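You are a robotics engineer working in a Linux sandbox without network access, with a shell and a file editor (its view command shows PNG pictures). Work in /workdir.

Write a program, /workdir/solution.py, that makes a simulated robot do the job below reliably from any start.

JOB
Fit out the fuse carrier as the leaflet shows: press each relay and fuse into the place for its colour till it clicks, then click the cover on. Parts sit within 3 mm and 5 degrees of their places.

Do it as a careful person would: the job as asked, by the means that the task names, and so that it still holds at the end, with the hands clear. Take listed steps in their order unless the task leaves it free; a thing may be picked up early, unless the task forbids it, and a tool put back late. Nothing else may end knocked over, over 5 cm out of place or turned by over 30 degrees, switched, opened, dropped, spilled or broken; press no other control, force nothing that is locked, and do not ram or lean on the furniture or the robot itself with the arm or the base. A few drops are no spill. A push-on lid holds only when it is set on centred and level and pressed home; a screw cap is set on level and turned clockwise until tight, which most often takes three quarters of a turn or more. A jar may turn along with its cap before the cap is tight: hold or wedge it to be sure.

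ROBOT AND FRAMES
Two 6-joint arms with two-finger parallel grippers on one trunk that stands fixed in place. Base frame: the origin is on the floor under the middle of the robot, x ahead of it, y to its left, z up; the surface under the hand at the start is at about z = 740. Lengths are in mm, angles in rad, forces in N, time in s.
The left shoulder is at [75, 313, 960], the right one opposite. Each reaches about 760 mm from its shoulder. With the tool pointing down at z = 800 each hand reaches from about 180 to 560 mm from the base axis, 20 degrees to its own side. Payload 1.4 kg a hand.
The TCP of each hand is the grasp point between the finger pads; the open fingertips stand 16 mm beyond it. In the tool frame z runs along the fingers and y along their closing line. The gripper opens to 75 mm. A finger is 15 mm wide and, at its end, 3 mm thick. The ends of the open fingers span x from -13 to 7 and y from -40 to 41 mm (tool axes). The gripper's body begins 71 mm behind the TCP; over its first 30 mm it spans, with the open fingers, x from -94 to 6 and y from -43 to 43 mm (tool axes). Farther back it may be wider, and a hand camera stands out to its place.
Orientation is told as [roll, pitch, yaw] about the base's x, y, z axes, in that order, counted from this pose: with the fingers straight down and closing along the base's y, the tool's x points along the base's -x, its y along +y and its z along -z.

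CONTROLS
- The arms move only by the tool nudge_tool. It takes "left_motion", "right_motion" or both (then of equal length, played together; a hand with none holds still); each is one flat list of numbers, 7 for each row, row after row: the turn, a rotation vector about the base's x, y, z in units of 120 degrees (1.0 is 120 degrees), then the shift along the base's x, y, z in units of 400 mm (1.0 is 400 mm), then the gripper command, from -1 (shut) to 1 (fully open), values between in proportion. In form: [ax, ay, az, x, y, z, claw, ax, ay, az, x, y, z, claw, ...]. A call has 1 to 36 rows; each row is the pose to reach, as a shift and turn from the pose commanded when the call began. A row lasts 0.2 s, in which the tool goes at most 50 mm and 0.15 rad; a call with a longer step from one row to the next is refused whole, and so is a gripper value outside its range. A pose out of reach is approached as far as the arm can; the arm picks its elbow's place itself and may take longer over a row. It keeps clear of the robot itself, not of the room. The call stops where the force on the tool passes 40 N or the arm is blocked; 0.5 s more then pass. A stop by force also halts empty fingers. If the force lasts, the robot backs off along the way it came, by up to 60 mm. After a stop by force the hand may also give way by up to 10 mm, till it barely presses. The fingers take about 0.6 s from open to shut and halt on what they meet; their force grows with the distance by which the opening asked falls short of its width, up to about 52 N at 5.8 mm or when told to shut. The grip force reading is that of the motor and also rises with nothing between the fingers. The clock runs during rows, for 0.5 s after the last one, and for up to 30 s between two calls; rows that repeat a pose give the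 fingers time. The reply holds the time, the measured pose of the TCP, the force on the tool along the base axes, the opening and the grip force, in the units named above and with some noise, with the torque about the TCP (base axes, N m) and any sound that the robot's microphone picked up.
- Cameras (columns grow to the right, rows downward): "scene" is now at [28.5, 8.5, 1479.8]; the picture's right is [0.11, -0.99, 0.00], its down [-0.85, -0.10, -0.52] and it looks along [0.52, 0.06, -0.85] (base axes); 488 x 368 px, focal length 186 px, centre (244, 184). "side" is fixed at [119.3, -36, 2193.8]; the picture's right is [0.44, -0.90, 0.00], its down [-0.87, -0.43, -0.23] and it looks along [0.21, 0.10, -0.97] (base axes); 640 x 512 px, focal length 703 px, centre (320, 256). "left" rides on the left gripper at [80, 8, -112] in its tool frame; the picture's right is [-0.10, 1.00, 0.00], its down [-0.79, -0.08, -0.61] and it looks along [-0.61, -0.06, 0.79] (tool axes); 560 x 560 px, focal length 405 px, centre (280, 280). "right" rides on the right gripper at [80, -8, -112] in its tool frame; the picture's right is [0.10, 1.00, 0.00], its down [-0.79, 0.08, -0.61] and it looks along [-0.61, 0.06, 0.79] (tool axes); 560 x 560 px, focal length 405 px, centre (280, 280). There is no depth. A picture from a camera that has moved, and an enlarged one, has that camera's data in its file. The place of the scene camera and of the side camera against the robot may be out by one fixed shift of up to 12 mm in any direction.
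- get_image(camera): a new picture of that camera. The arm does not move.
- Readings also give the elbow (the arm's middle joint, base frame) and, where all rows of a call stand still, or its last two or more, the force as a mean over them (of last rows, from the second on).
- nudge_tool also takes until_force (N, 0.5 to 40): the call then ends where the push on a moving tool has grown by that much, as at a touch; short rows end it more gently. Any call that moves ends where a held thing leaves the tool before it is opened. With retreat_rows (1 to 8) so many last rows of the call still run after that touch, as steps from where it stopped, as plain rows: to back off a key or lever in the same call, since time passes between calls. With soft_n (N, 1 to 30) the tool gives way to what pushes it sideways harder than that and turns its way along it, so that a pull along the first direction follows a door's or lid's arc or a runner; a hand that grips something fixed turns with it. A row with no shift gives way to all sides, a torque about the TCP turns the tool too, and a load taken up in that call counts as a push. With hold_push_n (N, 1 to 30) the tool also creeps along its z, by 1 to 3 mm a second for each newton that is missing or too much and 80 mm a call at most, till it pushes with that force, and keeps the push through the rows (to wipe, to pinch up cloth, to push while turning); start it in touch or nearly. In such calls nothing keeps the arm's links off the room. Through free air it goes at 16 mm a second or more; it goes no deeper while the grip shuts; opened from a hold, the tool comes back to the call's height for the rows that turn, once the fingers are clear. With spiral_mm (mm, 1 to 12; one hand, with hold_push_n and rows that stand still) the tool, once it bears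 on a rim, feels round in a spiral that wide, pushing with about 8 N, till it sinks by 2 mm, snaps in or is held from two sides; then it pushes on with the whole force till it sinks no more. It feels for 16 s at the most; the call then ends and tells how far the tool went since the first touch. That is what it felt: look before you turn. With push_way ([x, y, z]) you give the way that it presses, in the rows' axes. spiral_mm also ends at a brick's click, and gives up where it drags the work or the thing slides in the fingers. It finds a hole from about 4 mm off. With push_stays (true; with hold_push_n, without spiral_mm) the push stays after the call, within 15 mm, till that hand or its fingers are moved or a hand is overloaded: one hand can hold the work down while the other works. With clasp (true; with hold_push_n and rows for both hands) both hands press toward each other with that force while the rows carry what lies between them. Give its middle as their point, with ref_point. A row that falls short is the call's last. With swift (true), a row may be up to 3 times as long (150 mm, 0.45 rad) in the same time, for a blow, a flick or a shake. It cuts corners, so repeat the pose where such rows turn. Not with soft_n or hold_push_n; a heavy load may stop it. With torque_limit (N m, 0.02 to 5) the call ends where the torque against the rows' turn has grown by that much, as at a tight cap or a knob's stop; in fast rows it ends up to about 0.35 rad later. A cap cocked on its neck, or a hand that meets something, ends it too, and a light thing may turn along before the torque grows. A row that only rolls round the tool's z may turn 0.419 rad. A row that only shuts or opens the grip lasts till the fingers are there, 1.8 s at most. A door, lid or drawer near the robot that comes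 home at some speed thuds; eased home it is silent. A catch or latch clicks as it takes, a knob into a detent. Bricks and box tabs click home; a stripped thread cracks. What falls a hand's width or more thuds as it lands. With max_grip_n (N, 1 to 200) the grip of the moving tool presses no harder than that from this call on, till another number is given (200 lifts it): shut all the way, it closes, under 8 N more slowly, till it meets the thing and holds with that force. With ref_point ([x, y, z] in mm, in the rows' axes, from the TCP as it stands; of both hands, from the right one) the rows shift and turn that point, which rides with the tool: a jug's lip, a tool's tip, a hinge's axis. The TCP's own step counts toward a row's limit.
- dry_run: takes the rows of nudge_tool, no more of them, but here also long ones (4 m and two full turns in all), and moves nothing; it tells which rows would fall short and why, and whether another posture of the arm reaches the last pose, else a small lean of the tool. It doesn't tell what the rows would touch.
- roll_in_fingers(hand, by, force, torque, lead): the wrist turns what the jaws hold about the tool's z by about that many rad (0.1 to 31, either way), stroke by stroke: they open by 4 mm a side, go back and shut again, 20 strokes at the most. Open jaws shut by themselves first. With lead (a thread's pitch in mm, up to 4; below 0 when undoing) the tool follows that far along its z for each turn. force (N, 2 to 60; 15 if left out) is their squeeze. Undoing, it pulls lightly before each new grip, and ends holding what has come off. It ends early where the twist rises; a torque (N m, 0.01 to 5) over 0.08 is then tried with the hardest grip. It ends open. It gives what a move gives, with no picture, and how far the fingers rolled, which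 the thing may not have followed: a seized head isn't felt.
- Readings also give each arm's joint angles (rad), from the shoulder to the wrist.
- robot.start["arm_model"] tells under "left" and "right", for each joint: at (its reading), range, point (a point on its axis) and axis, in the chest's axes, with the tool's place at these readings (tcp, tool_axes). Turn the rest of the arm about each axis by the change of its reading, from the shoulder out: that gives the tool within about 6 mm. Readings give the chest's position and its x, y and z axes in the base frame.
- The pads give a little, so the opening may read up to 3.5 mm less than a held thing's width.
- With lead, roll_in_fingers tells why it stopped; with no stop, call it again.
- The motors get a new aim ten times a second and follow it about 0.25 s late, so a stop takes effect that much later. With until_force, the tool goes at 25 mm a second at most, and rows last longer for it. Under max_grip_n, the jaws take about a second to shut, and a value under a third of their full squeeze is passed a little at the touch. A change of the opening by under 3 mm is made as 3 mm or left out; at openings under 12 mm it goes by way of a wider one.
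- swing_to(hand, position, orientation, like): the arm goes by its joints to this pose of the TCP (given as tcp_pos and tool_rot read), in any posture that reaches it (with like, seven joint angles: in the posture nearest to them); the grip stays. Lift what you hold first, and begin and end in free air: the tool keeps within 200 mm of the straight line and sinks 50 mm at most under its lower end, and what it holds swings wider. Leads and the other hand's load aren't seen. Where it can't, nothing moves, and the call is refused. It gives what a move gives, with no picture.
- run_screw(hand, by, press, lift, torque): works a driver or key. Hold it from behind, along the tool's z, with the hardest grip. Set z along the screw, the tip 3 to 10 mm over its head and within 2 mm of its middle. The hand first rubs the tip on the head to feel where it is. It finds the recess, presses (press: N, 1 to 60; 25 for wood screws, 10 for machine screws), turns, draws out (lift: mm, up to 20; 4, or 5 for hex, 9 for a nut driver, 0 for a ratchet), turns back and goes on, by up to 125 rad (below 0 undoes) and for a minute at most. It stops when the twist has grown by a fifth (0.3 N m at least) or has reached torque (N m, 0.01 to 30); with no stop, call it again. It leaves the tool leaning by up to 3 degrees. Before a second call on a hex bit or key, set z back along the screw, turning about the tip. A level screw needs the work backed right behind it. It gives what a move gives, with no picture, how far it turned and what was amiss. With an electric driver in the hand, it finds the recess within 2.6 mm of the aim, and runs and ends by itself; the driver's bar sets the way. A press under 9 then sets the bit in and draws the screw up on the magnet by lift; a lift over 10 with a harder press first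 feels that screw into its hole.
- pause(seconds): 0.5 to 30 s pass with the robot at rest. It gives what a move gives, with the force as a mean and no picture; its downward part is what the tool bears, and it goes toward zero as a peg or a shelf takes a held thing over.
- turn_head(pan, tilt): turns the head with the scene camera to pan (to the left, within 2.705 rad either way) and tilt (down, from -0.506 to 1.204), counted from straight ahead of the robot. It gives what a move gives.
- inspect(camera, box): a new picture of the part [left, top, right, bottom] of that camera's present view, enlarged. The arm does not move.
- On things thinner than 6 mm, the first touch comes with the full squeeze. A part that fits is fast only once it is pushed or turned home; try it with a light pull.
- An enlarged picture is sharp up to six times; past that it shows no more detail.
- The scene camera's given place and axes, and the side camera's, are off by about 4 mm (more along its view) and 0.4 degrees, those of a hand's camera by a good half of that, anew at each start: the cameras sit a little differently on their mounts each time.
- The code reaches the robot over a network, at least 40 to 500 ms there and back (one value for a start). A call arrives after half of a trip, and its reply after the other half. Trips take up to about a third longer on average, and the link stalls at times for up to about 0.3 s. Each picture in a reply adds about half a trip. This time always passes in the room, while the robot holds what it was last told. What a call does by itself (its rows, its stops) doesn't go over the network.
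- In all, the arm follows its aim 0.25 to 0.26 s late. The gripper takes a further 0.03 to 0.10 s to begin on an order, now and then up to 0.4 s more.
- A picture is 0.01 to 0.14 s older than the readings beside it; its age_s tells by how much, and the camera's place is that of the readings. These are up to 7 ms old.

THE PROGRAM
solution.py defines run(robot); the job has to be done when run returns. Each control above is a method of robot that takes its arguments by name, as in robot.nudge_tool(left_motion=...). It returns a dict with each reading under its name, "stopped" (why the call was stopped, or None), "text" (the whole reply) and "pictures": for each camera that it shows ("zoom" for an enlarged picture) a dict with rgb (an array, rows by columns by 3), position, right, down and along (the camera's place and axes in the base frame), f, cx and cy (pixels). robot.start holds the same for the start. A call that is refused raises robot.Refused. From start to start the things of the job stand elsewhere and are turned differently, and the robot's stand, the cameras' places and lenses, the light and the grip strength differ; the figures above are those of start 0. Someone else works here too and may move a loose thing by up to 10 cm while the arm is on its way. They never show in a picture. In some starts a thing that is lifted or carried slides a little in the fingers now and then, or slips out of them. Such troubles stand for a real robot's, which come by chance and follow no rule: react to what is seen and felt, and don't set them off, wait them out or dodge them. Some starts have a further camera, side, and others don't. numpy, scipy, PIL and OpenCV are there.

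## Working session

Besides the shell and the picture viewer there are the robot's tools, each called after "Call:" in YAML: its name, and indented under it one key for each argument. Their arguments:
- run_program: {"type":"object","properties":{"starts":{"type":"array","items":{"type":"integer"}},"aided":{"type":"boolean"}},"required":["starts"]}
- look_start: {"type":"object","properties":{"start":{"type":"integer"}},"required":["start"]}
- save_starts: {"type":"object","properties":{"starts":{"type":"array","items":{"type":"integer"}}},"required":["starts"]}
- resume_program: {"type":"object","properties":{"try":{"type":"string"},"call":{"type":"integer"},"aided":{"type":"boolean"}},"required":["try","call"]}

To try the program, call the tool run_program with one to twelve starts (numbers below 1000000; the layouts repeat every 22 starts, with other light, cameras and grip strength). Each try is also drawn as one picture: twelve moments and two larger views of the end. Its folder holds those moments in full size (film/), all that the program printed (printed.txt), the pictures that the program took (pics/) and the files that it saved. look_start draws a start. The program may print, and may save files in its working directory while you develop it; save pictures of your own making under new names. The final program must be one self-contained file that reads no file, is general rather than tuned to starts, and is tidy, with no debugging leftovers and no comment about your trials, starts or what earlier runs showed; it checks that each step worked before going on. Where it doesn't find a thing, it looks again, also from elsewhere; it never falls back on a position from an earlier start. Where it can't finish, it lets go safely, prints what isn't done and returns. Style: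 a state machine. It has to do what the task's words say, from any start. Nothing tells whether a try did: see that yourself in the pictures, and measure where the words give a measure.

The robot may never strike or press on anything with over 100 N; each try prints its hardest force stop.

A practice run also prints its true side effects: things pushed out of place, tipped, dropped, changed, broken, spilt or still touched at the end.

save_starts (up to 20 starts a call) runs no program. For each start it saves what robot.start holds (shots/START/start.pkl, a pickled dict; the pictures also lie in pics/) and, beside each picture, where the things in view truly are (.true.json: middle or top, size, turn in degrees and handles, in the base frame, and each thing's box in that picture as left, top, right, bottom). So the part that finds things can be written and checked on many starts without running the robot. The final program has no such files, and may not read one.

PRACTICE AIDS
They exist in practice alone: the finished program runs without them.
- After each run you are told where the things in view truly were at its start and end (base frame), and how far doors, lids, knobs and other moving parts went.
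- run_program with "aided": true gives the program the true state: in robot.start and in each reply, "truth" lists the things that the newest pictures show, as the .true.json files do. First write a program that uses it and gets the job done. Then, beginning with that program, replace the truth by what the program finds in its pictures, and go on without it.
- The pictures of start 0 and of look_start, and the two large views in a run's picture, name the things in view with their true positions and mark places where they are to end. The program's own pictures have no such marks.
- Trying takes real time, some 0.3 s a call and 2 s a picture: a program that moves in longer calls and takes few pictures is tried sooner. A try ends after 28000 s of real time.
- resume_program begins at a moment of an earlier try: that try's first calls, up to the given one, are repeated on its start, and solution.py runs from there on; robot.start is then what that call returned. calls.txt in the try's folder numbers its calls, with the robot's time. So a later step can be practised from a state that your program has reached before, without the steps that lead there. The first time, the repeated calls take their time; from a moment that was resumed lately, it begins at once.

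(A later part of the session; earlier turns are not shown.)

Call:
run_program:
  starts: [22,23,24,26]
  aided: true

```text
start 22: the program ran to its end; ended at 2306 s after 1270 calls; force stops 1, the hardest at 40 N; side effects: none; picture: runs/033_start22/film.png
truly, at the start (base frame, mm): blade fuse middle [445.0, 295.0, 751.0], turned 104.0 degrees; blade fuse middle [477.0, 526.0, 744.0], turned 159.0 degrees; blade fuse middle [332.0, 5.0, 744.0], turned 164.0 degrees; blade fuse middle [349.0, 92.0, 744.0], turned -167.0 degrees; blade fuse middle [269.0, 159.0, 744.0], turned -129.0 degrees; blade fuse middle [545.0, 375.0, 744.0], turned -118.0 degrees; blade fuse middle [594.0, 163.0, 744.0], turned 179.0 degrees; blade fuse middle [502.0, 310.0, 750.0], turned 17.0 degrees; relay middle [464.0, -360.0, 752.0], turned 56.0 degrees; relay middle [549.0, -68.0, 752.0], turned 77.0 degrees; relay middle [381.0, -81.0, 752.0], turned -24.0 degrees; relay middle [617.0, 99.0, 752.0], turned 123.0 degrees; fuse cover middle [733.0, -187.0, 773.0], turned 15.0 degrees; fuse rack middle [380.0, 396.0, 750.0], turned -76.0 degrees; relay rack middle [487.0, -164.0, 750.0], turned -76.0 degrees
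truly, at the end (base frame, mm): blade fuse middle [445.0, 295.0, 751.0], turned 104.0 degrees; blade fuse middle [477.0, 526.0, 744.0], turned 159.0 degrees; blade fuse middle [332.0, 5.0, 744.0], turned 164.0 degrees; blade fuse middle [349.0, 92.0, 744.0], turned -167.0 degrees; blade fuse middle [269.0, 159.0, 744.0], turned -129.0 degrees; blade fuse middle [545.0, 375.0, 744.0], turned -118.0 degrees; blade fuse middle [594.0, 163.0, 744.0], turned 179.0 degrees; blade fuse middle [502.0, 310.0, 750.0], turned 17.0 degrees; relay middle [476.0, 229.0, 789.0], turned 105.0 degrees; relay middle [490.0, 175.0, 789.0], turned 105.0 degrees; relay middle [435.0, 228.0, 792.0], turned 124.0 degrees; relay middle [518.0, 66.0, 789.0], turned 104.0 degrees; fuse cover middle [733.0, -187.0, 773.0], turned 15.0 degrees; fuse rack middle [380.0, 396.0, 750.0], turned -76.0 degrees
Not done: K3, F1, F2, F3, F4, F5, F6, F7, F8, cover. Last trouble: the thing is out of reach.

start 23: the program ran to its end; ended at 2780 s after 1640 calls; force stops 3, the hardest at 41 N; side effects: none; picture: runs/033_start23/film.png
truly, at the start (base frame, mm): blade fuse middle [392.0, 106.0, 744.0], turned 13.0 degrees; blade fuse middle [228.0, 147.0, 744.0], turned 1.0 degrees; blade fuse middle [622.0, 140.0, 744.0], turned 83.0 degrees; blade fuse middle [493.0, 127.0, 749.0], turned 94.0 degrees; blade fuse middle [604.0, 347.0, 744.0], turned 148.0 degrees; blade fuse middle [582.0, 221.0, 744.0], turned 167.0 degrees; blade fuse middle [378.0, 378.0, 744.0], turned 175.0 degrees; blade fuse middle [382.0, 29.0, 744.0], turned 162.0 degrees; relay middle [636.0, -53.0, 752.0], turned 152.0 degrees; relay middle [321.0, -326.0, 752.0], turned 86.0 degrees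; relay middle [288.0, -185.0, 752.0], turned -61.0 degrees; relay middle [418.0, -341.0, 752.0], turned 54.0 degrees; fuse cover middle [652.0, -286.0, 773.0], turned -1.0 degrees; relay rack middle [476.0, -337.0, 750.0], turned -86.0 degrees; fuse rack middle [472.0, 235.0, 750.0], turned -86.0 degrees
truly, at the end (base frame, mm): blade fuse middle [483.0, 63.0, 785.0], turned 94.0 degrees; blade fuse middle [485.0, 35.0, 785.0], turned 94.0 degrees; blade fuse middle [487.0, 7.0, 785.0], turned -86.0 degrees; blade fuse middle [305.0, -60.0, 744.0], turned 24.0 degrees; blade fuse middle [604.0, 347.0, 744.0], turned 148.0 degrees; blade fuse middle [582.0, 221.0, 744.0], turned 167.0 degrees; blade fuse middle [488.0, -18.0, 791.0], turned 94.0 degrees; blade fuse middle [382.0, 29.0, 744.0], turned 162.0 degrees; relay middle [545.0, -59.0, 789.0], turned -86.0 degrees; relay middle [541.0, -3.0, 789.0], turned 94.0 degrees; relay middle [537.0, 52.0, 789.0], turned 94.0 degrees; relay middle [548.0, -115.0, 789.0], turned 94.0 degrees; fuse cover middle [652.0, -286.0, 773.0], turned -1.0 degrees
Not done: F4, F5, F6, F7, F8, cover. Last trouble: stopped in row 4 (left hand): the force on the tool passed its limit at 40 N (the readings are from after the stop); the commanded pose is now the measured one.

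start 24: the program ran to its end; ended at 2401 s after 1647 calls; force stops 0; side effects: none; picture: runs/033_start24/film.png
truly, at the start (base frame, mm): blade fuse middle [557.0, 598.0, 744.0], turned -22.0 degrees; blade fuse middle [229.0, 336.0, 744.0], turned -147.0 degrees; blade fuse middle [569.0, 384.0, 744.0], turned -17.0 degrees; blade fuse middle [341.0, 358.0, 744.0], turned 71.0 degrees; blade fuse middle [589.0, 296.0, 744.0], turned 93.0 degrees; blade fuse middle [569.0, 491.0, 744.0], turned -158.0 degrees; blade fuse middle [416.0, 335.0, 750.0], turned 85.0 degrees; blade fuse middle [290.0, 169.0, 744.0], turned 11.0 degrees; relay middle [255.0, -121.0, 752.0], turned 146.0 degrees; relay middle [557.0, -70.0, 752.0], turned -85.0 degrees; relay middle [346.0, 112.0, 752.0], turned -92.0 degrees; relay middle [598.0, 160.0, 752.0], turned 155.0 degrees; fuse cover middle [702.0, -185.0, 773.0], turned -179.0 degrees; relay rack middle [444.0, -111.0, 750.0], turned -85.0 degrees; fuse rack middle [424.0, 459.0, 750.0], turned -85.0 degrees
truly, at the end (base frame, mm): blade fuse middle [452.0, 149.0, 785.0], turned -85.0 degrees; blade fuse middle [458.0, 93.0, 785.0], turned -85.0 degrees; blade fuse middle [445.0, 232.0, 785.0], turned -85.0 degrees; blade fuse middle [448.0, 204.0, 785.0], turned -85.0 degrees; blade fuse middle [450.0, 177.0, 785.0], turned -85.0 degrees; blade fuse middle [440.0, 288.0, 785.0], turned -85.0 degrees; blade fuse middle [455.0, 121.0, 785.0], turned 95.0 degrees; blade fuse middle [442.0, 260.0, 785.0], turned -85.0 degrees; relay middle [493.0, 279.0, 789.0], turned -84.0 degrees; relay middle [499.0, 223.0, 789.0], turned 96.0 degrees; relay middle [504.0, 168.0, 789.0], turned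 96.0 degrees; relay middle [510.0, 112.0, 789.0], turned -85.0 degrees; fuse cover middle [475.0, 193.0, 806.0], turned -85.0 degrees; fuse rack middle [424.0, 459.0, 750.0], turned -85.0 degrees
Done: all relays and fuses and the cover are home.

start 26: the program ran to its end; ended at 1570 s after 1217 calls; force stops 0; side effects: none; picture: runs/033_start26/film.png
truly, at the start (base frame, mm): blade fuse middle [599.0, 260.0, 744.0], turned 83.0 degrees; blade fuse middle [324.0, 180.0, 744.0], turned 89.0 degrees; blade fuse middle [582.0, 92.0, 744.0], turned -162.0 degrees; blade fuse middle [366.0, 127.0, 744.0], turned -102.0 degrees; blade fuse middle [344.0, 22.0, 744.0], turned -103.0 degrees; blade fuse middle [611.0, 5.0, 744.0], turned -68.0 degrees; blade fuse middle [383.0, 208.0, 744.0], turned 105.0 degrees; blade fuse middle [441.0, 180.0, 749.0], turned 92.0 degrees; relay middle [393.0, -70.0, 752.0], turned 9.0 degrees; relay middle [382.0, -284.0, 752.0], turned -143.0 degrees; relay middle [322.0, -408.0, 752.0], turned -95.0 degrees; relay middle [256.0, -164.0, 752.0], turned 16.0 degrees; fuse cover middle [634.0, -397.0, 773.0], turned -115.0 degrees; relay rack middle [445.0, -284.0, 750.0], turned -88.0 degrees; fuse rack middle [459.0, 287.0, 750.0], turned -88.0 degrees
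truly, at the end (base frame, mm): blade fuse middle [465.0, 115.0, 785.0], turned -88.0 degrees; blade fuse middle [466.0, 87.0, 785.0], turned 92.0 degrees; blade fuse middle [467.0, 59.0, 785.0], turned 92.0 degrees; blade fuse middle [468.0, 31.0, 785.0], turned 92.0 degrees; blade fuse middle [469.0, 3.0, 785.0], turned -88.0 degrees; blade fuse middle [470.0, -25.0, 785.0], turned 92.0 degrees; blade fuse middle [471.0, -53.0, 785.0], turned 92.0 degrees; blade fuse middle [472.0, -81.0, 785.0], turned -88.0 degrees; relay middle [518.0, 103.0, 789.0], turned 92.0 degrees; relay middle [520.0, 47.0, 789.0], turned 92.0 degrees; relay middle [522.0, -8.0, 789.0], turned 93.0 degrees; relay middle [524.0, -65.0, 789.0], turned 91.0 degrees; fuse cover middle [494.0, 18.0, 806.0], turned -88.0 degrees; relay rack middle [445.0, -284.0, 750.0], turned -88.0 degrees
Done: all relays and fuses and the cover are home.
```

```bash
cd /workdir && dev/s 033 | cut -c1-1500
```

```text
033_start22  K1@117:agHs[c146 INJECTED]cR!!!cagPags.pc K3@306:?[c382 no black relay is to be seen]c?[c474 =]c?[c566 =]c?a[c635 the thing isn't where it was]?a[c716 the thing is out of reach]?a<the arm can't >[c745 the arm can't go there] K4@761:agPags[c792 INJECTED]cagPags.pc K3@866:a<the arm can't >[c867 the arm can't go there]a<the arm can't >[c884 =]a[c909 the thing isn't where it was]?[c1000 no black relay is to be seen]c?[c1092 =]c?[c1184 =]c?a[c1268 the thing is out of reach]$ 1633s
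033_start23  K1@123:a[c127 the thing isn't where it was]agHs.pc K3@261:agPagHs[c308 INJECTED]s......Pcags...pc F2@571:agHs[c600 =]cagPags.pc F3@682:aDaDaDagHs[c802 =]caDagHs.pc F4@910:agHs[c942 =]cR!!!cR!!!cR!!!cag[c1003 the thing doesn't come up]aDagHs......Pcag[c1146 =]agHs......Pcag[c1258 =]agHs......Pcag[c1368 =]agHs......PcagHs......Pcag[c1577 =]agHs.[c1632 the force on the too]$ 2126s
033_start24  K1@120:ags[c135 INJECTED]cagPagHs.pc K3@286:agH[c298 the held thing lef]agHs.pc K4@371:aDagPagHs[c444 INJECTED]cagPagHs.pc F7@989:aDagHs[c1045 =]c?[c1136 no orange fuse is to be seen]c?a[c1184 the thing isn't where it was]?[c1272 no orange fuse is to be seen]c?a[c1338 the thing isn't where it was] F7@1426:aDaDagPagPagPagHs.pcV cover@1593:agPags..pc$ 1711s
033_start26  F3@123:agP K1@155:agHs[c190 INJECTED]cagHs.pc K3@307:agPagH[c338 the taking hand doesn't make out the part]Hs[c363 INJECTED]ca[c397 the thing's pose stays unclear]ags.pc K4@456:ags[c471 INJECTED]cagPags.pc F8@1061:agHs[c1095 =]cagHs.pcV cover@1190:ags.pc$ 1216s
```

```bash
cd /workdir && dev/lg 033_start22 146 190 | grep -vE "path|settle" | cut -c1-150;  dev/lg 033_start22 190 760 | grep -E "relay black \[4|examined|SETBACK|TEXT.*reach|reach " | cut -c1-190 | tail -22; dev/lg 033_start23 942 1025 | grep -vE "path|settle" | cut -c1-150
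```

```text
c146 v39 194s SETBACK INJECTED
c146 v39 194s STATE RECOVER K1 t=260
c147 v39 194s STATE CHECK K1 t=261
c149 v41 196s   sits K1 False 0.43 1.00 1.00 [-0.12 0.29 8.55 -2.17 -1.47 -1.02]
c152 v42 198s   sits K1 False 0.36 0.63 1.00 [ 0. -0. -0.18 -0.15 -0.17 0.15]
c152 v42 199s STATE PRESS_AGAIN K1 t=268
c157 v42 206s   push 22.00 0 [ 0.01 -1.17 2.55 -0.3 0.08 -0.13] [0.3 0.9 2.3]
c158 v42 210s   push 32.00 0 [ 0.14 -0.97 2.5 -0.26 -0.06 -0.03] [ 0.2 -0.1 2.7]
c159 v42 213s   stopped left stopped in row 16 (left hand): the force on the tool passed its limit at 40 N (the readings are from after the stop); the
c159 v42 213s   push 42.00 0 [-8.2 -2.19 1.67 -0.79 1.73 -0.16] [-0.1 -0.4 4.4]
c161 v42 214s STATE CHECK K1 t=295
c163 v44 216s   sits K1 False 0.46 0.60 1.00 [-0.19 -0.04 8.29 0.57 0.01 0.08]
c166 v45 218s   sits K1 False 0.34 0.67 1.00 [ 0. -0. -0.22 0.04 0.19 0.27]
c166 v45 218s STATE CHOOSE K1 t=301
c179 v47 225s STATE APPROACH K1 t=301
c179 v47 225s   reach right black [ 473.82 -359.45 752.39] 42.00 [-97.5]
c182 v48 229s   seen 0.77 0.94 1.00 [-0.23 -3.53 -0.53 -1.42 -0.22 1.99] -0.91
c182 v48 229s STATE GRASP K1 t=313
c184 v48 231s   at grasp [ 0.36 0.65 0.6 0.07 -0.24 -0.2 ] [0.1 0.4 0.2] 0.61
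c186 v48 234s STATE DECIDE K1 t=321
c187 v49 234s   hold right 29.10 0.78 0.97 0.87 [-1.21 0.22 -2.35 0.1 0.02 0.03]
c187 v49 234s   held [0] [-97.67] [0.97] [-0.21 -2.87 11.98] inf
c187 v49 234s STATE PUT_DOWN K1 t=321
c187 v49 235s   put down -0.07 0.54 2.72
c187 v49 235s   put down -0.03 0.49 2.78
c187 v49 235s   put down 0.20 0.52 2.75
c187 v49 235s   put down 0.24 0.58 0.67
c193 v49 244s   reach left black [ 296. -142. 752.39] 42.00 [-52.5]
c234 v57 291s   reach right yellow [559.91 -64.91 752.39] 42.00 [-112.5]
c248 v59 309s   reach right yellow [340. -98. 752.39] 42.00 [97.5]
c382 v91 456s SETBACK no black relay is to be seen
c474 v114 553s SETBACK no black relay is to be seen
c566 v137 631s SETBACK no black relay is to be seen
c631 v153 685s   reach right black [ 213.15 -415.46 766.69] 36.00 [30.]
c635 v155 689s SETBACK the thing isn't where it was
c716 v174 923s SETBACK the thing is out of reach
c742 v179 956s   reach left black [ 180.85 -304.85 755.39] 0.00 [-137.91]
c745 v179 961s   TEXT left hand out of reach, approached as far as the arm can: row 29 (row 29: the arm would meet the robot's body; short by 7.0 mm and 0.017 rad)
c745 v179 961s SETBACK the arm can't go there
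c942 v187 1171s SETBACK INJECTED
c942 v187 1171s STATE RECOVER F4 t=1504
c943 v187 1172s STATE CHECK F4 t=1505
c945 v189 1173s   sits F4 False 0.41 0.64 1.00 [-0.17 -0.06 5.53 -0.4 -0.27 1.01]
c948 v190 1176s   sits F4 False 0.49 0.71 1.00 [ 0. -0. 4.58 -2.86 -0.1 0.86]
c948 v190 1176s STATE PRESS_AGAIN F4 t=1513
c953 v190 1184s   push 22.00 0 [ 0.43 -0.33 0.65 0.17 -0.26 -0.08] [ 0.3 -0.2 3.3]
c954 v190 1187s   push 32.00 0 [-0.04 -0.41 0.24 0.2 -0.19 -0.03] [-1.3 -1.4 1.3]
c955 v190 1190s   stopped right stopped in row 16 (right hand): the force on the tool passed its limit at 41 N (the readings are from after the stop);
c955 v190 1190s   push 42.00 0 [-0.16 0.15 0.25 0.04 0.03 0.01] [-0.6 0.1 1.7]
c957 v190 1192s STATE CHECK F4 t=1542
c959 v192 1193s   sits F4 False 0.63 0.87 1.00 [ 0.34 0.35 8.58 0.79 0.38 -0.09]
c962 v193 1196s   sits F4 False 0.44 0.70 1.00 [ 0. 0. 3.95 -1.85 0.47 -0.44]
c962 v193 1196s STATE PRESS_AGAIN F4 t=1550
c967 v193 1203s   push 22.00 0 [-0.43 0.71 2.1 -0.06 0.01 0.02] [-1. -0.4 -0.6]
c968 v193 1206s   push 32.00 0 [-3.01 -0.81 -3.49 -0.01 0.22 -0.01] [-0.7 -0.4 3.1]
c969 v193 1209s   stopped right stopped in row 17 (right hand): the force on the tool passed its limit at 41 N (the readings are from after the stop);
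c969 v193 1209s   push 42.00 0 [-3.56 -0.3 -3.9 -0.08 0.77 0.05] [0.2 0.4 1.9]
c971 v193 1210s STATE CHECK F4 t=1579
c973 v195 1212s   sits F4 False 0.61 0.88 1.00 [-0.08 0.59 8.47 0.81 0.97 0.71]
c976 v196 1215s   sits F4 False 0.48 0.71 1.00 [ 0. 0. 4.75 -2.64 -0.32 0.38]
c976 v196 1215s STATE PRESS_AGAIN F4 t=1587
c984 v196 1226s   push 22.00 0 [-1.61 -1.81 -2.88 -0.21 0.32 -0.16] [-1. -0.6 1. ]
c985 v196 1229s   push 32.00 0 [-1.91 -2.59 -2.33 -0.55 0.79 0.22] [ 1.7 0.7 -0.4]
c986 v196 1233s   push 42.00 0 [-1.93 -2.87 -3. -0.34 0.15 -0.24] [ 1. -0.1 -0.2]
c988 v196 1235s STATE CHECK F4 t=1622
c990 v198 1236s   sits F4 False 0.65 0.88 1.00 [-0.14 0.6 8.71 0.79 0.69 0.64]
c993 v199 1239s   sits F4 False 0.47 0.66 1.00 [-0. 0.01 -1.42 -0.99 -0.04 0.06]
c993 v199 1239s STATE APPROACH F4 t=1630
c993 v199 1239s   reach left orange [487.7 -21.33 799.9 ] 21.00 [-30.]
c996 v200 1244s   seen 0.72 0.91 1.00 [-6.06 3.44 0.19 -0.29 0.5 -0. ] 36.63
c996 v200 1244s STATE GRASP F4 t=1638
c999 v200 1247s   at grasp [ 2.08 -2.53 1.35 -0.4 -0.54 -0.01] [ 0.2 -0.2 1.3] 0.31
c1003 v200 1252s SETBACK the thing doesn't come up
c1003 v200 1252s STATE RECOVER F4 t=1651
c1005 v200 1254s STATE CHOOSE F4 t=1655
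c1023 v202 1268s STATE APPROACH F4 t=1661
c1023 v202 1271s   reach left orange [485.07 126.82 748.76] 0.00 [92.06]
```

```bash
cd /workdir && wc -l src/*.py && cat src/l_job.py
```

```text
   176 src/a_geometry.py
    68 src/b_kinematics.py
   142 src/c_vision.py
   144 src/d_carrier.py
    71 src/e_shapes.py
   181 src/f_sight.py
    53 src/g_hand.py
   290 src/h_robot.py
    62 src/i_calibration.py
   320 src/j_scene.py
   416 src/k_planner.py
   652 src/l_job.py
  2575 total
# ------------------------------------------------------------------ the job

class State(Enum):
    FIND_CARRIER = auto()
    CALIBRATE = auto()
    READ_LEAFLET = auto()
    CHOOSE = auto()
    SEARCH = auto()
    APPROACH = auto()
    DRAG = auto()
    GRASP = auto()
    DECIDE = auto()
    HAND_OVER = auto()
    PUT_DOWN = auto()
    SET_IN = auto()
    PRESS = auto()
    CHECK = auto()
    PRESS_AGAIN = auto()
    REVIEW = auto()
    RECOVER = auto()
    FINISH = auto()
    END = auto()


PARKED = np.array([1.2, -0.3, 1.9, 1.3, 0.0, 0.0])   # the left arm's joints; the right arm mirrors them
HEAD_POSES = [(0.0, 1.0), (0.45, 0.95), (-0.45, 0.95), (0.0, 0.75)]
# Where a part is set down, in turn: along the camera's line of sight, in which its place is least sure, and across it.
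PROBES = vectors((0, 0, 1.6, -1.6, 3, -3, 0, 0), (0, 0, 0, 0, 0, 0, 1.5, -1.5))
PUSHES = (22.0, 32.0, 42.0)   # N
LEAST_BITE = 0.3   # the share of the pads that must bear on a part to press it home
# Effort on one socket, in states: after which others get their turn, the most, and what a setback counts for.
PATIENCE, MOST_EFFORT, SETBACK_EFFORT = 60, 200, 7


class Job:
    """The state machine. Each state is the method of the same name, which returns the next state."""

    def __init__(self, robot):
        self.rig = Rig(robot)
        self.scene = self.planner = None
        self.state = State.FIND_CARRIER
        self.head_turns = 0
        self.calibrated = False
        self.socket = None   # the place that is being filled
        self.thing = None    # the thing for it
        self.reach = None    # the hand's next planned pose on it
        self.seen = None     # the thing's pose as that hand's camera saw it
        self.effort = Counter()
        self.last_setback = self.failed_state = None

    def run(self):
        while self.state is not State.END:
            trace("STATE", self.state.name, self.socket and self.socket.name)
            self.effort[self.socket] += 1
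            try:
                self.state = getattr(self, self.state.name.lower())()
                if self.effort[self.socket] > MOST_EFFORT and self.state not in (State.PRESS, State.END):
                    self.state = State.FINISH
            except (Setback, ValueError, cv2.error) as setback:   # the latter two come of a picture with nothing to fit
                trace("SETBACK", setback)
                self.last_setback, self.failed_state = str(setback), self.state
                self.effort[self.socket] += SETBACK_EFFORT
                self.state = State.RECOVER if self.effort[self.socket] < 1.25 * MOST_EFFORT else State.END
        self.report()

    def report(self):
        sockets = self.scene.sockets if self.scene else []
        if sockets and all(socket.home for socket in sockets):
            print("Done: all relays and fuses and the cover are home.")
        else:
            undone = ", ".join(socket.name for socket in sockets if not socket.home) or "all relays and fuses, cover"
            print(f"Not done: {undone}. Last trouble: {self.last_setback or 'no headway'}.")

    # Moving and looking

    @property
    def holder(self):
        return next((arm for arm in self.rig.arms if arm.part), None)

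    def travel(self, arm, joints):
        if stopped := self.rig.follow(arm, self.planner.path(arm, joints) if self.planner else [joints]):
            raise Setback(stopped)
        self.rig.anchor(arm)

    def glide(self, arm, tool, **options):
        if stopped := self.rig.glide(arm, tool, **options):
            raise Setback(stopped)

    def step_aside(self, arm, move):
        """Shift the tool if there is room for it there; tells whether that worked."""
        tool = shift(move) @ arm.tool
        joints = np.array([arm.joints, arm.joints_for(tool)])
        before, after = self.planner.room(arm, joints, arm.width, self.scene.obstacles())
        return joint_room(joints[1]) > -0.03 and after > min(before, 0) and not self.rig.glide(arm, tool)

    def park(self, *arms):
        for arm in arms:
            joints = PARKED * (np.sign(arm.base[1]), 1, 1, 1, 1, 1)
            if np.abs(arm.joints - joints).max() > 0.06:
                self.travel(arm, joints)

    def let_go(self, arm, gap=5.0):
        self.rig.set_opening(arm, min(arm.spread + 2 * gap, FULL_OPENING))
        arm.part = arm.hold = None

    def blockers(self, camera):
        """The robot's own bulk, as far as it may hide things from a camera."""
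        margin = 4.0 if self.calibrated else 30.0
        solids = [TRUNK[0].grown(max(margin, 16))]
        for arm in self.rig.arms:
            solids += [s.grown(1.0) for s in arm.solids()[:5]] if arm.name == camera else [s.grown(margin) for s in arm.solids()]
        return solids

    def look_at(self, camera, shape, frame, border):
        return self.rig.look(camera, (place(frame, shape.corners)[:, None] + border * COMPASS).reshape(-1, 3))

    def turn_head(self):
        self.rig.turn_head(*HEAD_POSES[self.head_turns % len(HEAD_POSES)])
        self.head_turns += 1

    def survey(self):
        self.park(*self.rig.arms)
        self.scene.overview = self.rig.panorama(np.vstack([WORK_AREA, (950, 0, TABLE_HEIGHT + 270)]), zoom=4)
        self.scene.update(self.scene.overview, self.blockers("scene"))

    def align_head(self):
        """Correct the head camera's pose so that it sees the carrier where it is known to be."""
        carrier = self.scene.carrier
        view = self.rig.look("scene", place(carrier, corners((-170, 170), (-100, 100), 0)))
        seen = fit_carrier(view, match_carrier(view, carrier, 30), spread_of(20, 0.01), self.scene.seated())
        if seen is None:
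            raise Setback("the head camera doesn't make out the carrier")
        self.rig.head_error = self.rig.head_error @ inverse(view.frame) @ carrier @ inverse(seen) @ view.frame

    def sight_carrier(self, arm):
        """The carrier's pose as this hand's camera sees it now, or None."""
        view = self.rig.look(arm.name)
        blockers = self.blockers(arm.name) + self.scene.solids()[len(CARRIER_SOLIDS):]
        blockers += [piece.at(arm.tool @ arm.hold) for piece in arm.part.shape.opaque] if arm.part else []
        spread = spread_of(4, 0.01)
        seen = fit_carrier(view, self.scene.carrier, spread, blockers)
        if seen is None:
            seen = fit_carrier(view, match_carrier(view, self.scene.carrier, 12), spread, blockers)
        return seen

    def sight_seat(self, arm):
        """Measure the held part and its seat against each other; gives the seat's pose, or None."""
        self.check_hold(arm)
        carrier = self.sight_carrier(arm)
        if self.socket.shape is COVER:
            carrier = self.scene.carrier if carrier is None else carrier
            self.sight_cover(arm, carrier)
        return None if carrier is None else carrier @ self.reach.frame

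    def sight_cover(self, arm, carrier):
        """Measure the held cover against the carrier with the head's camera, which alone sees the whole of it."""
        frame = arm.tool @ arm.hold
        view = self.look_at("scene", COVER, frame, 15)
        view.frame = carrier @ inverse(self.scene.carrier) @ view.frame
        patch = Patch(view, place(frame, COVER.middle), COVER.radius + 15, "dark", self.blockers("scene"), 330)
        *move, roll, pitch = grid(*[(-3, 0, 3)] * 3, *[(-0.045, 0, 0.045)] * 2)
        rivals = frame @ shift(vectors(*move) + COVER.middle) @ turn(0, roll) @ turn(1, pitch) @ shift(-COVER.middle)
        fit = patch.choose(COVER, frame, rivals, spread_of((3, 3, 1), 0.02), 3.0, 8)
        trace("  head sees cover", fit.support, fit.shown, offset_between(frame, fit.frame) / [1, 1, 1, DEG, DEG, DEG], to_twist(inverse(carrier) @ fit.frame))
        if fit.support > 0.4:
            arm.hold = inverse(arm.tool) @ fit.frame

    def sight_socket(self, socket, arm=None):
        """The fit of the part in a socket, in a hand's camera or else the head's; None if the carrier isn't made out."""
        scene, shape, seat = self.scene, socket.shape, self.scene.carrier @ socket.seat
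        camera, carrier = (arm.name, self.sight_carrier(arm)) if arm else ("scene", scene.carrier)
        if carrier is None:
            return None
        if not arm:
            self.park(*self.rig.arms)
        view = self.look_at(camera, shape, carrier @ socket.seat, 14)
        view.frame = scene.carrier @ inverse(carrier) @ view.frame
        others = [] if shape is COVER else scene.solids(socket)[len(CARRIER_SOLIDS):]
        patch = Patch(view, place(seat, shape.middle), shape.radius + 14, socket.colour, self.blockers(camera) + others, 250)
        spread = spread_of((0.5, 0.5, 3), 0.04) if arm else spread_of((0.05, 0.05, 3), 0.03)
        fit = best_of(patch.refine(shape, raised(seat, height), spread, 2.0) for height in (0, 3, 6, 9))
        fit = scene.vetted(view, shape, socket.colour, fit, self.blockers(camera), socket)
        trace("  sits", socket.name, socket.clicked, fit.support, fit.fill, fit.shown, offset_between(seat, fit.frame) / [1, 1, 1, DEG, DEG, DEG])
        return fit

    def check_grip(self, arm):
        if not -5.0 < arm.width - arm.spread < 2.5:
            arm.part = arm.hold = None
            raise Setback(f"the fingers are {arm.width:.0f} mm apart, so they don't hold the part")

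    def check_hold(self, arm):
        """See that the hand still holds its part, and measure how it sits in the fingers."""
        self.check_grip(arm)
        shape = arm.part.shape
        view = self.look_at(arm.name, shape, arm.tool @ arm.hold, 8)
        tool, blockers = arm.tool, self.blockers(arm.name)
        blockers += [s for s in self.scene.seated() if s.hides(place(tool @ arm.hold, shape.corners), view.eye).any()]
        patch = Patch(view, place(tool @ arm.hold, shape.middle), shape.radius + 8, arm.part.colour, blockers, 220)

        def best_fit(angles, depth, tilt):
            x, z, angle = grid((-3, 0, 3), 0 if shape is COVER else (-3, 0, 3, 6), np.radians(angles))
            rivals = tool @ shift(vectors(x, 0, z + 8)) @ turn(1, angle) @ shift(-8 * EZ) @ arm.hold
            spread = spread_of((3, 0.5, 0.02 if shape is COVER else depth), (0.008, tilt, 0.008), tool @ TOWARD_FINGERTIPS)
            return patch.choose(shape, tool @ arm.hold, rivals, spread, 2.0, 2 + len(angles))

        fit = best_fit([0], 0.5, 0.001)
        if fit.support < 0.7:   # a turn between the pads is hard to see, so it takes clear evidence
            turned = best_fit([-20, -10, 0, 10, 20], 3, 0.05)
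            fit = turned if turned.support > 0.45 and turned.score > fit.score + 0.15 * abs(fit.score) + 3 else fit
        trace("  hold", arm.name, arm.width, fit.support, fit.fill, fit.shown, offset_between(arm.hold, inverse(tool) @ fit.frame) / [1, 1, 1, DEG, DEG, DEG])
        if fit.support < 0.3:
            raise Setback("the held part isn't made out")
        arm.hold = inverse(tool) @ fit.frame

    def close_on(self, arm, thing, frame):
        """Shut the fingers on a thing at this pose, which centres and squares it between them."""
        hold = inverse(arm.tool) @ frame
        self.rig.set_opening(arm, 0.0)
        face = hold[:3, np.abs(hold[1, :3]).argmax()]
        middle = place(hold, thing.shape.middle)
        square = from_twist(np.r_[0, 0, 0, np.cross(face * np.sign(face[1]), EY)])
        arm.part, arm.hold = thing, shift(middle * (1, 0, 1)) @ square @ shift(-middle) @ hold
        self.check_grip(arm)

    def settle(self, arm, tool, tolerance, axis, tries=4):
        """Glide to a pose till the tool is within a tolerance of it, across an axis; gives a lead to go on with."""
        lead = np.zeros(3)
        for attempt in range(tries):
            self.glide(arm, shift(lead) @ tool)
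            miss = place(arm.tool, FINGERTIP) - place(tool, FINGERTIP)
            trace("  settle", miss)
            if length(np.cross(miss, axis)) < tolerance and abs(miss @ axis) < 2.5 * tolerance:
                break
            lead -= 0.5 * np.clip(miss, -3, 3) * (attempt > 0)
        return 0.6 * lead

    def push_home(self, arm, tool, point):
        """Push straight down, harder each time, till the part clicks."""
        clicks = self.rig.clicks
        for force in PUSHES:
            stopped = self.rig.push(arm, tool, point, force)
            trace("  push", force, self.rig.clicks - clicks, offset_between(tool, arm.tool) / [1, 1, 1, DEG, DEG, DEG], arm.force)
            if self.rig.clicks > clicks or stopped or (arm.tool - tool)[2, 3] > 7:
                break
        self.socket.clicked |= self.rig.clicks > clicks

    # The states

    def find_carrier(self):
        rig = self.rig
        self.park(*rig.arms)
        self.turn_head()
        rig.balance_on_table([rig.picture("scene")], TABLE_HEIGHT, [])
        for guess in carrier_guesses(rig.look("scene", corners((250, 800), (-480, 480), TABLE_HEIGHT)), TABLE_HEIGHT):
            view = rig.look("scene", place(guess, corners((-175, 175), (-105, 105), 0)))
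            for half_turn in HALF_TURNS:
                seen = fit_carrier(view, match_carrier(view, guess @ half_turn, 40), spread_of(20, 0.02), rough=True)
                if seen is not None:
                    self.scene = Scene(shift((*seen[:2, 3], TABLE_HEIGHT + CARRIER_HEIGHT)) @ turn(2, heading(seen[:3, 0])))
                    self.planner = Planner(rig, self.scene)
                    self.align_head()
                    self.survey()
                    return State.CALIBRATE
        raise Setback("the carrier isn't in sight")

    def calibrate(self):
        rig, scene = self.rig, self.scene
        calibration = Calibration(rig.arms, scene.carrier)
        for arm in rig.arms:
            rig.set_opening(arm, FULL_OPENING)
            views, postures, sightings = [], [], calibration.sightings[arm.name]

            def liking(joints, sights):
                if len(sightings) < 2:
                    return -3 * sights[:, 2] - abs(joints[:, 5] - (0.7, -0.7, 0.0)[len(views) % 3])
                return cdist(joints * (1, 1, 1, 1, 1.5, 0.7), np.array(postures) * (1, 1, 1, 1, 1.5, 0.7)).min(1) - 1.5 * sights[:, 2]

            while len(sightings) < 12:
                joints = self.planner.vantage(arm, calibration.carrier[:3, 3], (300, 380) if len(sightings) < 2 else (190, 300), liking)
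                if joints is None or len(views) > 24:
                    raise Setback("too few views of the carrier")
                self.travel(arm, joints)
                view = rig.look(arm.name)
                views.append(view)
                postures.append(joints)
                rough = len(sightings) < 3
< truncated lines 301-394 >
...         self.reach = reach
            arm, tool = reach.arm, thing.frame @ reach.grip
            trace("  reach", arm.name, thing.colour, thing.middle, reach.opening, Grips(thing.shape, reach.grip[None]).angle / DEG)
            self.park(self.rig.other(arm))
            arm.opening = reach.opening
            self.travel(arm, planner.lookout(arm, tool, thing))
            view = self.look_at(arm.name, thing.shape, thing.frame, 22)
            fit = scene.examine(view, thing, self.blockers(arm.name))
            if fit is None:
                scene.forget(thing)
                scene.discover(self.rig.look(arm.name), self.blockers(arm.name))
                raise Setback("the thing isn't where it was")
            self.seen = min(fit.frame @ HALF_TURNS, key=lambda frame: length(offset_between(thing.frame, frame)[3:]))
            change = offset_between(tool, self.seen @ reach.grip)
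            trace("  seen", fit.support, fit.fill, fit.shown, change / [1, 1, 1, DEG, DEG, DEG], place(self.seen, thing.shape.corners)[:, 2].min() - scene.table)
            thing.frame = scene.settled(thing.shape, self.seen, view)
            near = length(change[:3]) < leeway and length(change[3:]) < (5 + leeway / 2) * DEG
            if near and joint_room(arm.joints_for(self.seen @ reach.grip)) > -0.06:
                return State.GRASP if reach.opening else State.DRAG
        raise Setback("the thing's pose stays unclear")

    def drag(self):
        arm, thing = self.reach.arm, self.thing
        start = self.seen @ self.reach.grip
        move = (self.reach.frame - thing.frame)[:3, 3] * (1, 1, 0)
        self.planner.drags.append((thing.middle, unit(move)))
        self.settle(arm, backed(start, 12), 1.5, start[:3, 2])
        self.glide(arm, raised(start, -1))
        for _ in range(int(length(move) / 45 + 0.8)):   # in short strokes, so that a snag can't wind the soft arm up
            rest = move - (arm.tool - start)[:3, 3] * (1, 1, 0)
            aim = move - unit(rest) * max(length(rest) - 55, 0)
            self.glide(arm, raised(shift(aim) @ start, -1), pace=5.0, force=self.reach.force)
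        thing.frame = shift((arm.tool - start)[:3, 3] * (1, 1, 0)) @ thing.frame
        self.glide(arm, raised(backed(arm.tool, 15), 20))
        thing.setbacks = 0
        return State.CHOOSE

    def grasp(self):
        arm, thing = self.reach.arm, self.thing
        tool = self.seen @ self.reach.grip
        lead = self.settle(arm, short_of(tool, thing.shape, 12 if thing.shape is FUSE else 20), 1.2, tool[:3, 2])
        for beyond in (0, 1, 1):
            self.glide(arm, backed(shift(lead) @ tool, -beyond))
            if (short := (tool - arm.tool)[:3, 3] @ tool[:3, 2]) < 1.2:
                break
        trace("  at grasp", offset_between(tool, arm.tool) / [1, 1, 1, DEG, DEG, DEG], arm.force, short)
        if short > (3.5 if thing.shape is FUSE else 6):
            raise Setback("the fingers don't get down round the thing")
        self.close_on(arm, thing, self.seen)
        self.scene.things.remove(thing)
        tool = arm.tool
        self.glide(arm, raised(backed(tool, 5), 30))
        if (arm.tool - tool)[2, 3] < 10:
            self.glide(arm, tool)
            self.let_go(arm)
            raise Setback("the thing doesn't come up")
        return State.DECIDE

    def decide(self):
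        """With a thing in the hand: seat it, pass it to the other hand, or lay it down for a better grip."""
        arm, planner, socket = self.holder, self.planner, self.socket
        self.check_hold(arm)
        if not self.scene.due(socket):
            return State.PUT_DOWN
        held, grips = Grips.of(arm), GRIPS[socket.shape]
        (cost,), (seat,) = planner.seatings(arm, held, socket)
        trace("  held", held.axis, held.angle / DEG, held.bite, place(held.tools[0], FINGERTIP), cost)
        if np.isfinite(cost) and held.bite[0] > LEAST_BITE:
            self.reach = Reach(arm, held.tools[0], 0.0, seat)
            return State.SET_IN
        if held.from_side[0] and socket.shape is not COVER:
            own, wanted = (planner.seatings(a, grips, socket)[0] for a in (arm, self.rig.other(arm)))
            if np.isinf(np.minimum(own, wanted)[grips.axis != held.axis[0]]).all():
                wanted = np.where(abs(grips.angle + 0.15) < 0.3, 1 - grips.bite, np.inf)   # to stand it on the table
            self.reach = planner.handover(arm, wanted)
            if self.reach:
                return State.HAND_OVER
        return State.PUT_DOWN

    def hand_over(self):
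        giver, reach = self.holder, self.reach
        taker, part = reach.arm, giver.part
        self.park(taker)
        self.travel(giver, giver.joints_for(reach.frame @ inverse(giver.hold)))
        taker.opening = reach.opening
        self.travel(taker, taker.joints_for(backed(reach.frame @ reach.grip)))
        planned = giver.hold
        self.check_hold(giver)
        slide = offset_between(planned, giver.hold)
        if length(slide[:3]) > 4 or length(slide[3:]) > 8 * DEG:
            raise Setback("the part has slid in the fingers")
        frame = giver.tool @ giver.hold
        for distance in (19, 0):
            view = self.look_at(taker.name, part.shape, frame, 12)
            patch = Patch(view, place(frame, part.shape.middle), part.shape.radius + 12, part.colour, self.blockers(taker.name))
            spread = spread_of(3, (0.003, 0.003, 0.015), view.frame)
            fit = best_of([patch.refine(part.shape, frame, spread, 4), patch.search(part.shape, [frame], spread, level=False)])
            trace("  taker sees", fit.support, fit.fill, fit.shown, offset_between(frame, fit.frame) / [1, 1, 1, DEG, DEG, DEG])
            if fit.support < 0.35 or length((fit.frame - frame)[:3, 3]) > 12:
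                raise Setback("the taking hand doesn't make out the part")
            tool, seen_hold = fit.frame @ reach.grip, inverse(giver.tool) @ fit.frame
            self.settle(taker, backed(tool, distance), 1.2, tool[:3, 2], 3)
            frame = giver.tool @ seen_hold   # the giving arm yields if the hands touch
        if Grips(part.shape, (inverse(frame) @ taker.tool)[None]).bite[0] < LEAST_BITE:
            self.glide(taker, backed(taker.tool))
            return State.PUT_DOWN
        self.close_on(taker, part, frame)
        self.let_go(giver)
        for arm, way in ((giver, -giver.tool[:3, 2]), (giver, -frame[:3, 2]), (taker, frame[:3, 2]), (taker, giver.tool[:3, 2])):
            if self.step_aside(arm, 45 * way):
                break
        self.park(giver)
        return State.DECIDE

    def put_down(self):
        arm = self.holder
        thing = self.thing = arm.part
        self.socket.dead_ends.append((arm, Grips.of(arm)))
        frame = self.planner.put_down(arm, self.planner.steps_to_go(self.socket))
        self.park(self.rig.other(arm))
        self.travel(arm, arm.joints_for(raised(frame @ inverse(arm.hold), STANDOFF)))
        self.glide(arm, raised(frame @ inverse(arm.hold), 10))
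        self.glide(arm, raised(frame @ inverse(arm.hold), -3), pace=3.0)
        trace("  laid", offset_between(frame, arm.tool @ arm.hold) / [1, 1, 1, DEG, DEG, DEG], frame[:3, 3])
        thing.frame, thing.setbacks = frame, 0
        self.let_go(arm, 6.0)
        self.scene.things.append(thing)
        self.glide(arm, backed(arm.tool))
        if self.socket.landings:   # something may stand in its place
            return State.CHECK
        return State.APPROACH if self.scene.due(self.socket) else State.CHOOSE

    def set_in(self):
        """Bring the part over its place by sight and lower it till its blades or rim are in."""
        arm, socket = self.holder, self.socket
        entry, hover = socket.depth(socket.seat), 9 if socket.shape is COVER else 4
        self.park(self.rig.other(arm))
        tool = self.scene.carrier @ self.reach.frame @ inverse(arm.hold)
        self.travel(arm, arm.joints_for(raised(tool, entry + 28 + 2 * hover)))
        bias = np.zeros(3)
        for _ in range(6):
            for height in (6, 40, 80):
                self.glide(arm, raised(tool, entry + hover + height))
                if (seat := self.sight_seat(arm)) is not None:
                    break
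            else:
                raise Setback("the hand's camera doesn't make out the carrier")
            sight = turn(2, heading(seat[:3, 3] - (arm.tool @ arm.mount)[:3, 3]))
            self.seen = shift(place(sight, PROBES[socket.landings % len(PROBES)])) @ seat
            socket.landings += 1
            tool = self.seen @ inverse(arm.hold)
            lead = (self.settle(arm, raised(tool, entry + hover), 1.0, EZ, 3) - bias) * (1, 1, 0)
            clicks = self.rig.clicks
            self.glide(arm, raised(shift(lead) @ tool, entry - 2.5), pace=1.5)
            miss = (arm.tool @ arm.hold - self.seen)[:3, 3]
            trace("  landed", entry - miss[2], miss, arm.force)
            bias = np.clip(bias + 0.3 * miss, -1.2, 1.2)
            for force, least in ((6.0, -3.0), (10.0, 0.2 * entry)):
                if length(miss[:2]) > 2.5 or entry - miss[2] < least:
                    break
                if stopped := self.rig.push(arm, raised(tool, 0.4 * entry), self.seen[:3, 3], force):
                    raise Setback(stopped)
                miss = (arm.tool @ arm.hold - self.seen)[:3, 3]
                trace("  borne", entry - miss[2], miss, arm.force)
                socket.clicked = self.rig.clicks > clicks
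                if socket.clicked or miss[2] < 0.58 * entry:
                    return State.PRESS
        self.last_setback = "the part doesn't go in"
        arm.troubles.append(arm.joints)
        self.glide(arm, raised(tool, entry + STANDOFF))
        return State.PUT_DOWN

    def press(self):
        """Press the part home and let go; one that neither clicks nor stands in its place is lifted off again."""
        arm, socket = self.holder, self.socket
        self.push_home(arm, self.seen @ inverse(arm.hold), self.seen[:3, 3])
        if not socket.clicked and (seat := self.sight_seat(arm)) is not None:
            depth = socket.depth(socket.seat @ inverse(seat) @ arm.tool @ arm.hold)
            trace("  no click", depth)
            if depth < 2:
                raise Setback("the part has caught beside its place")
        self.let_go(arm, 4.0)
        socket.filled, socket.doubted, socket.presses = True, False, 0
        self.glide(arm, backed(arm.tool))
        return State.CHECK

    def check(self):
        """See how the part sits in its place: with the hand's camera and, if that leaves a doubt, with the head's."""
        socket, scene, fits = self.socket, self.scene, []
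        near = [arm for arm in self.rig.arms if length((arm.tool - scene.carrier @ socket.seat)[:3, 3]) < 150]
        for arm in near * (socket.shape is not COVER) + [None]:
            fit = self.sight_socket(socket, arm)
            if fit and (fit.fill > 0.4 if socket.clicked else fit.fill + fit.support > 1.15):
                fits.append(fit)
                latched = (socket.clicked or socket.presses > 1) and not socket.doubted
                if latched and socket.holds(inverse(scene.carrier) @ fit.frame):
                    socket.filled = socket.home = True
                    for each in self.rig.arms:
                        each.troubles.clear()
                    return State.REVIEW if sum(not s.home for s in scene.sockets) == 1 else State.CHOOSE
        socket.filled = bool(fits) and socket.presses < 3
        if not fits:
            self.last_setback, socket.clicked = "the part isn't in its place", False
            return State.CHOOSE
        self.seen = max(fits, key=lambda fit: fit.support).frame
        if socket.filled:
            return State.PRESS_AGAIN
        self.thing = Thing(socket.shape, socket.colour, self.seen)
        scene.things.append(self.thing)
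        return State.APPROACH

    def review(self):
        """Before the cover goes on, see that all the parts are still home."""
        for socket in self.scene.sockets[:-1]:
            fit = self.sight_socket(socket)
            if fit.fill < 0.3 or (socket.presses < 2 and not socket.holds(inverse(self.scene.carrier) @ fit.frame)):
                self.socket, self.seen, socket.home = socket, fit.frame, False
                return State.PRESS_AGAIN if fit.fill > 0.4 else State.CHECK
        return State.CHOOSE

    def press_again(self):
        """Press a part that stands in its place, but not home, with the shut fingertips."""
        socket = self.socket
        socket.presses, socket.doubted = socket.presses + 1, False
        thing = Thing(socket.shape, socket.colour, self.seen)
        self.reach = reach = self.planner.touch(thing, [self.seen], self.scene.obstacles(socket), thing.top_spots()[:1], PUSHES[0])
        if reach is None:
            raise Setback("the part's top is out of reach")
        arm, tool = reach.arm, self.seen @ reach.grip
        self.park(self.rig.other(arm))
        arm.opening = 0.0
        self.travel(arm, arm.joints_for(raised(tool, STANDOFF)))
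        self.settle(arm, raised(tool, 9), 1.0, EZ)
        self.glide(arm, raised(tool, -2), pace=2.0)
        self.push_home(arm, tool, thing.middle)
        self.glide(arm, raised(tool, 20))
        self.rig.set_opening(arm, 50.0)
        return State.CHECK

    def recover(self):
        """After a setback: get the hands clear, and go on from what is then found."""
        if self.thing:
            self.thing.setbacks += 1
        if not self.calibrated:
            return State.FIND_CARRIER
        for arm in self.rig.arms:
            if arm.part and (self.rig.other(arm).part or arm.width < arm.spread - 5):
                self.let_go(arm)
            arm.troubles.append(arm.joints)
            obstacles = self.scene.obstacles() + ([] if arm.part else self.rig.other(arm).solids())
            if self.planner.room(arm, arm.joints, arm.width, obstacles, load_skin(arm)) < (10 if arm.part else 25):
                back, inward = -arm.tool[:3, 2], unit((arm.base - arm.tool[:3, 3]) * (1, 1, 0))
                if not arm.part:
                    self.rig.set_opening(arm, min(max(arm.opening, arm.width + 8), FULL_OPENING))
                for way in (EZ if arm.part else back, unit(back + EZ), unit(back + inward)):
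                    if self.step_aside(arm, STANDOFF * way):
                        break
        if self.holder:
            return State.DECIDE if self.thing.setbacks % 3 else State.PUT_DOWN
        if self.failed_state in (State.SEARCH, State.SET_IN, State.PRESS, State.PRESS_AGAIN):
            return State.CHECK   # the part may stand in its place
        return State.CHOOSE if self.scene.sockets else State.READ_LEAFLET

    def finish(self):
        """Lay down what is still held, and take the hands away."""
        if self.holder:
            self.put_down()
        self.park(*self.rig.arms)
        return State.END


def run(robot):
    Job(robot).run()
```

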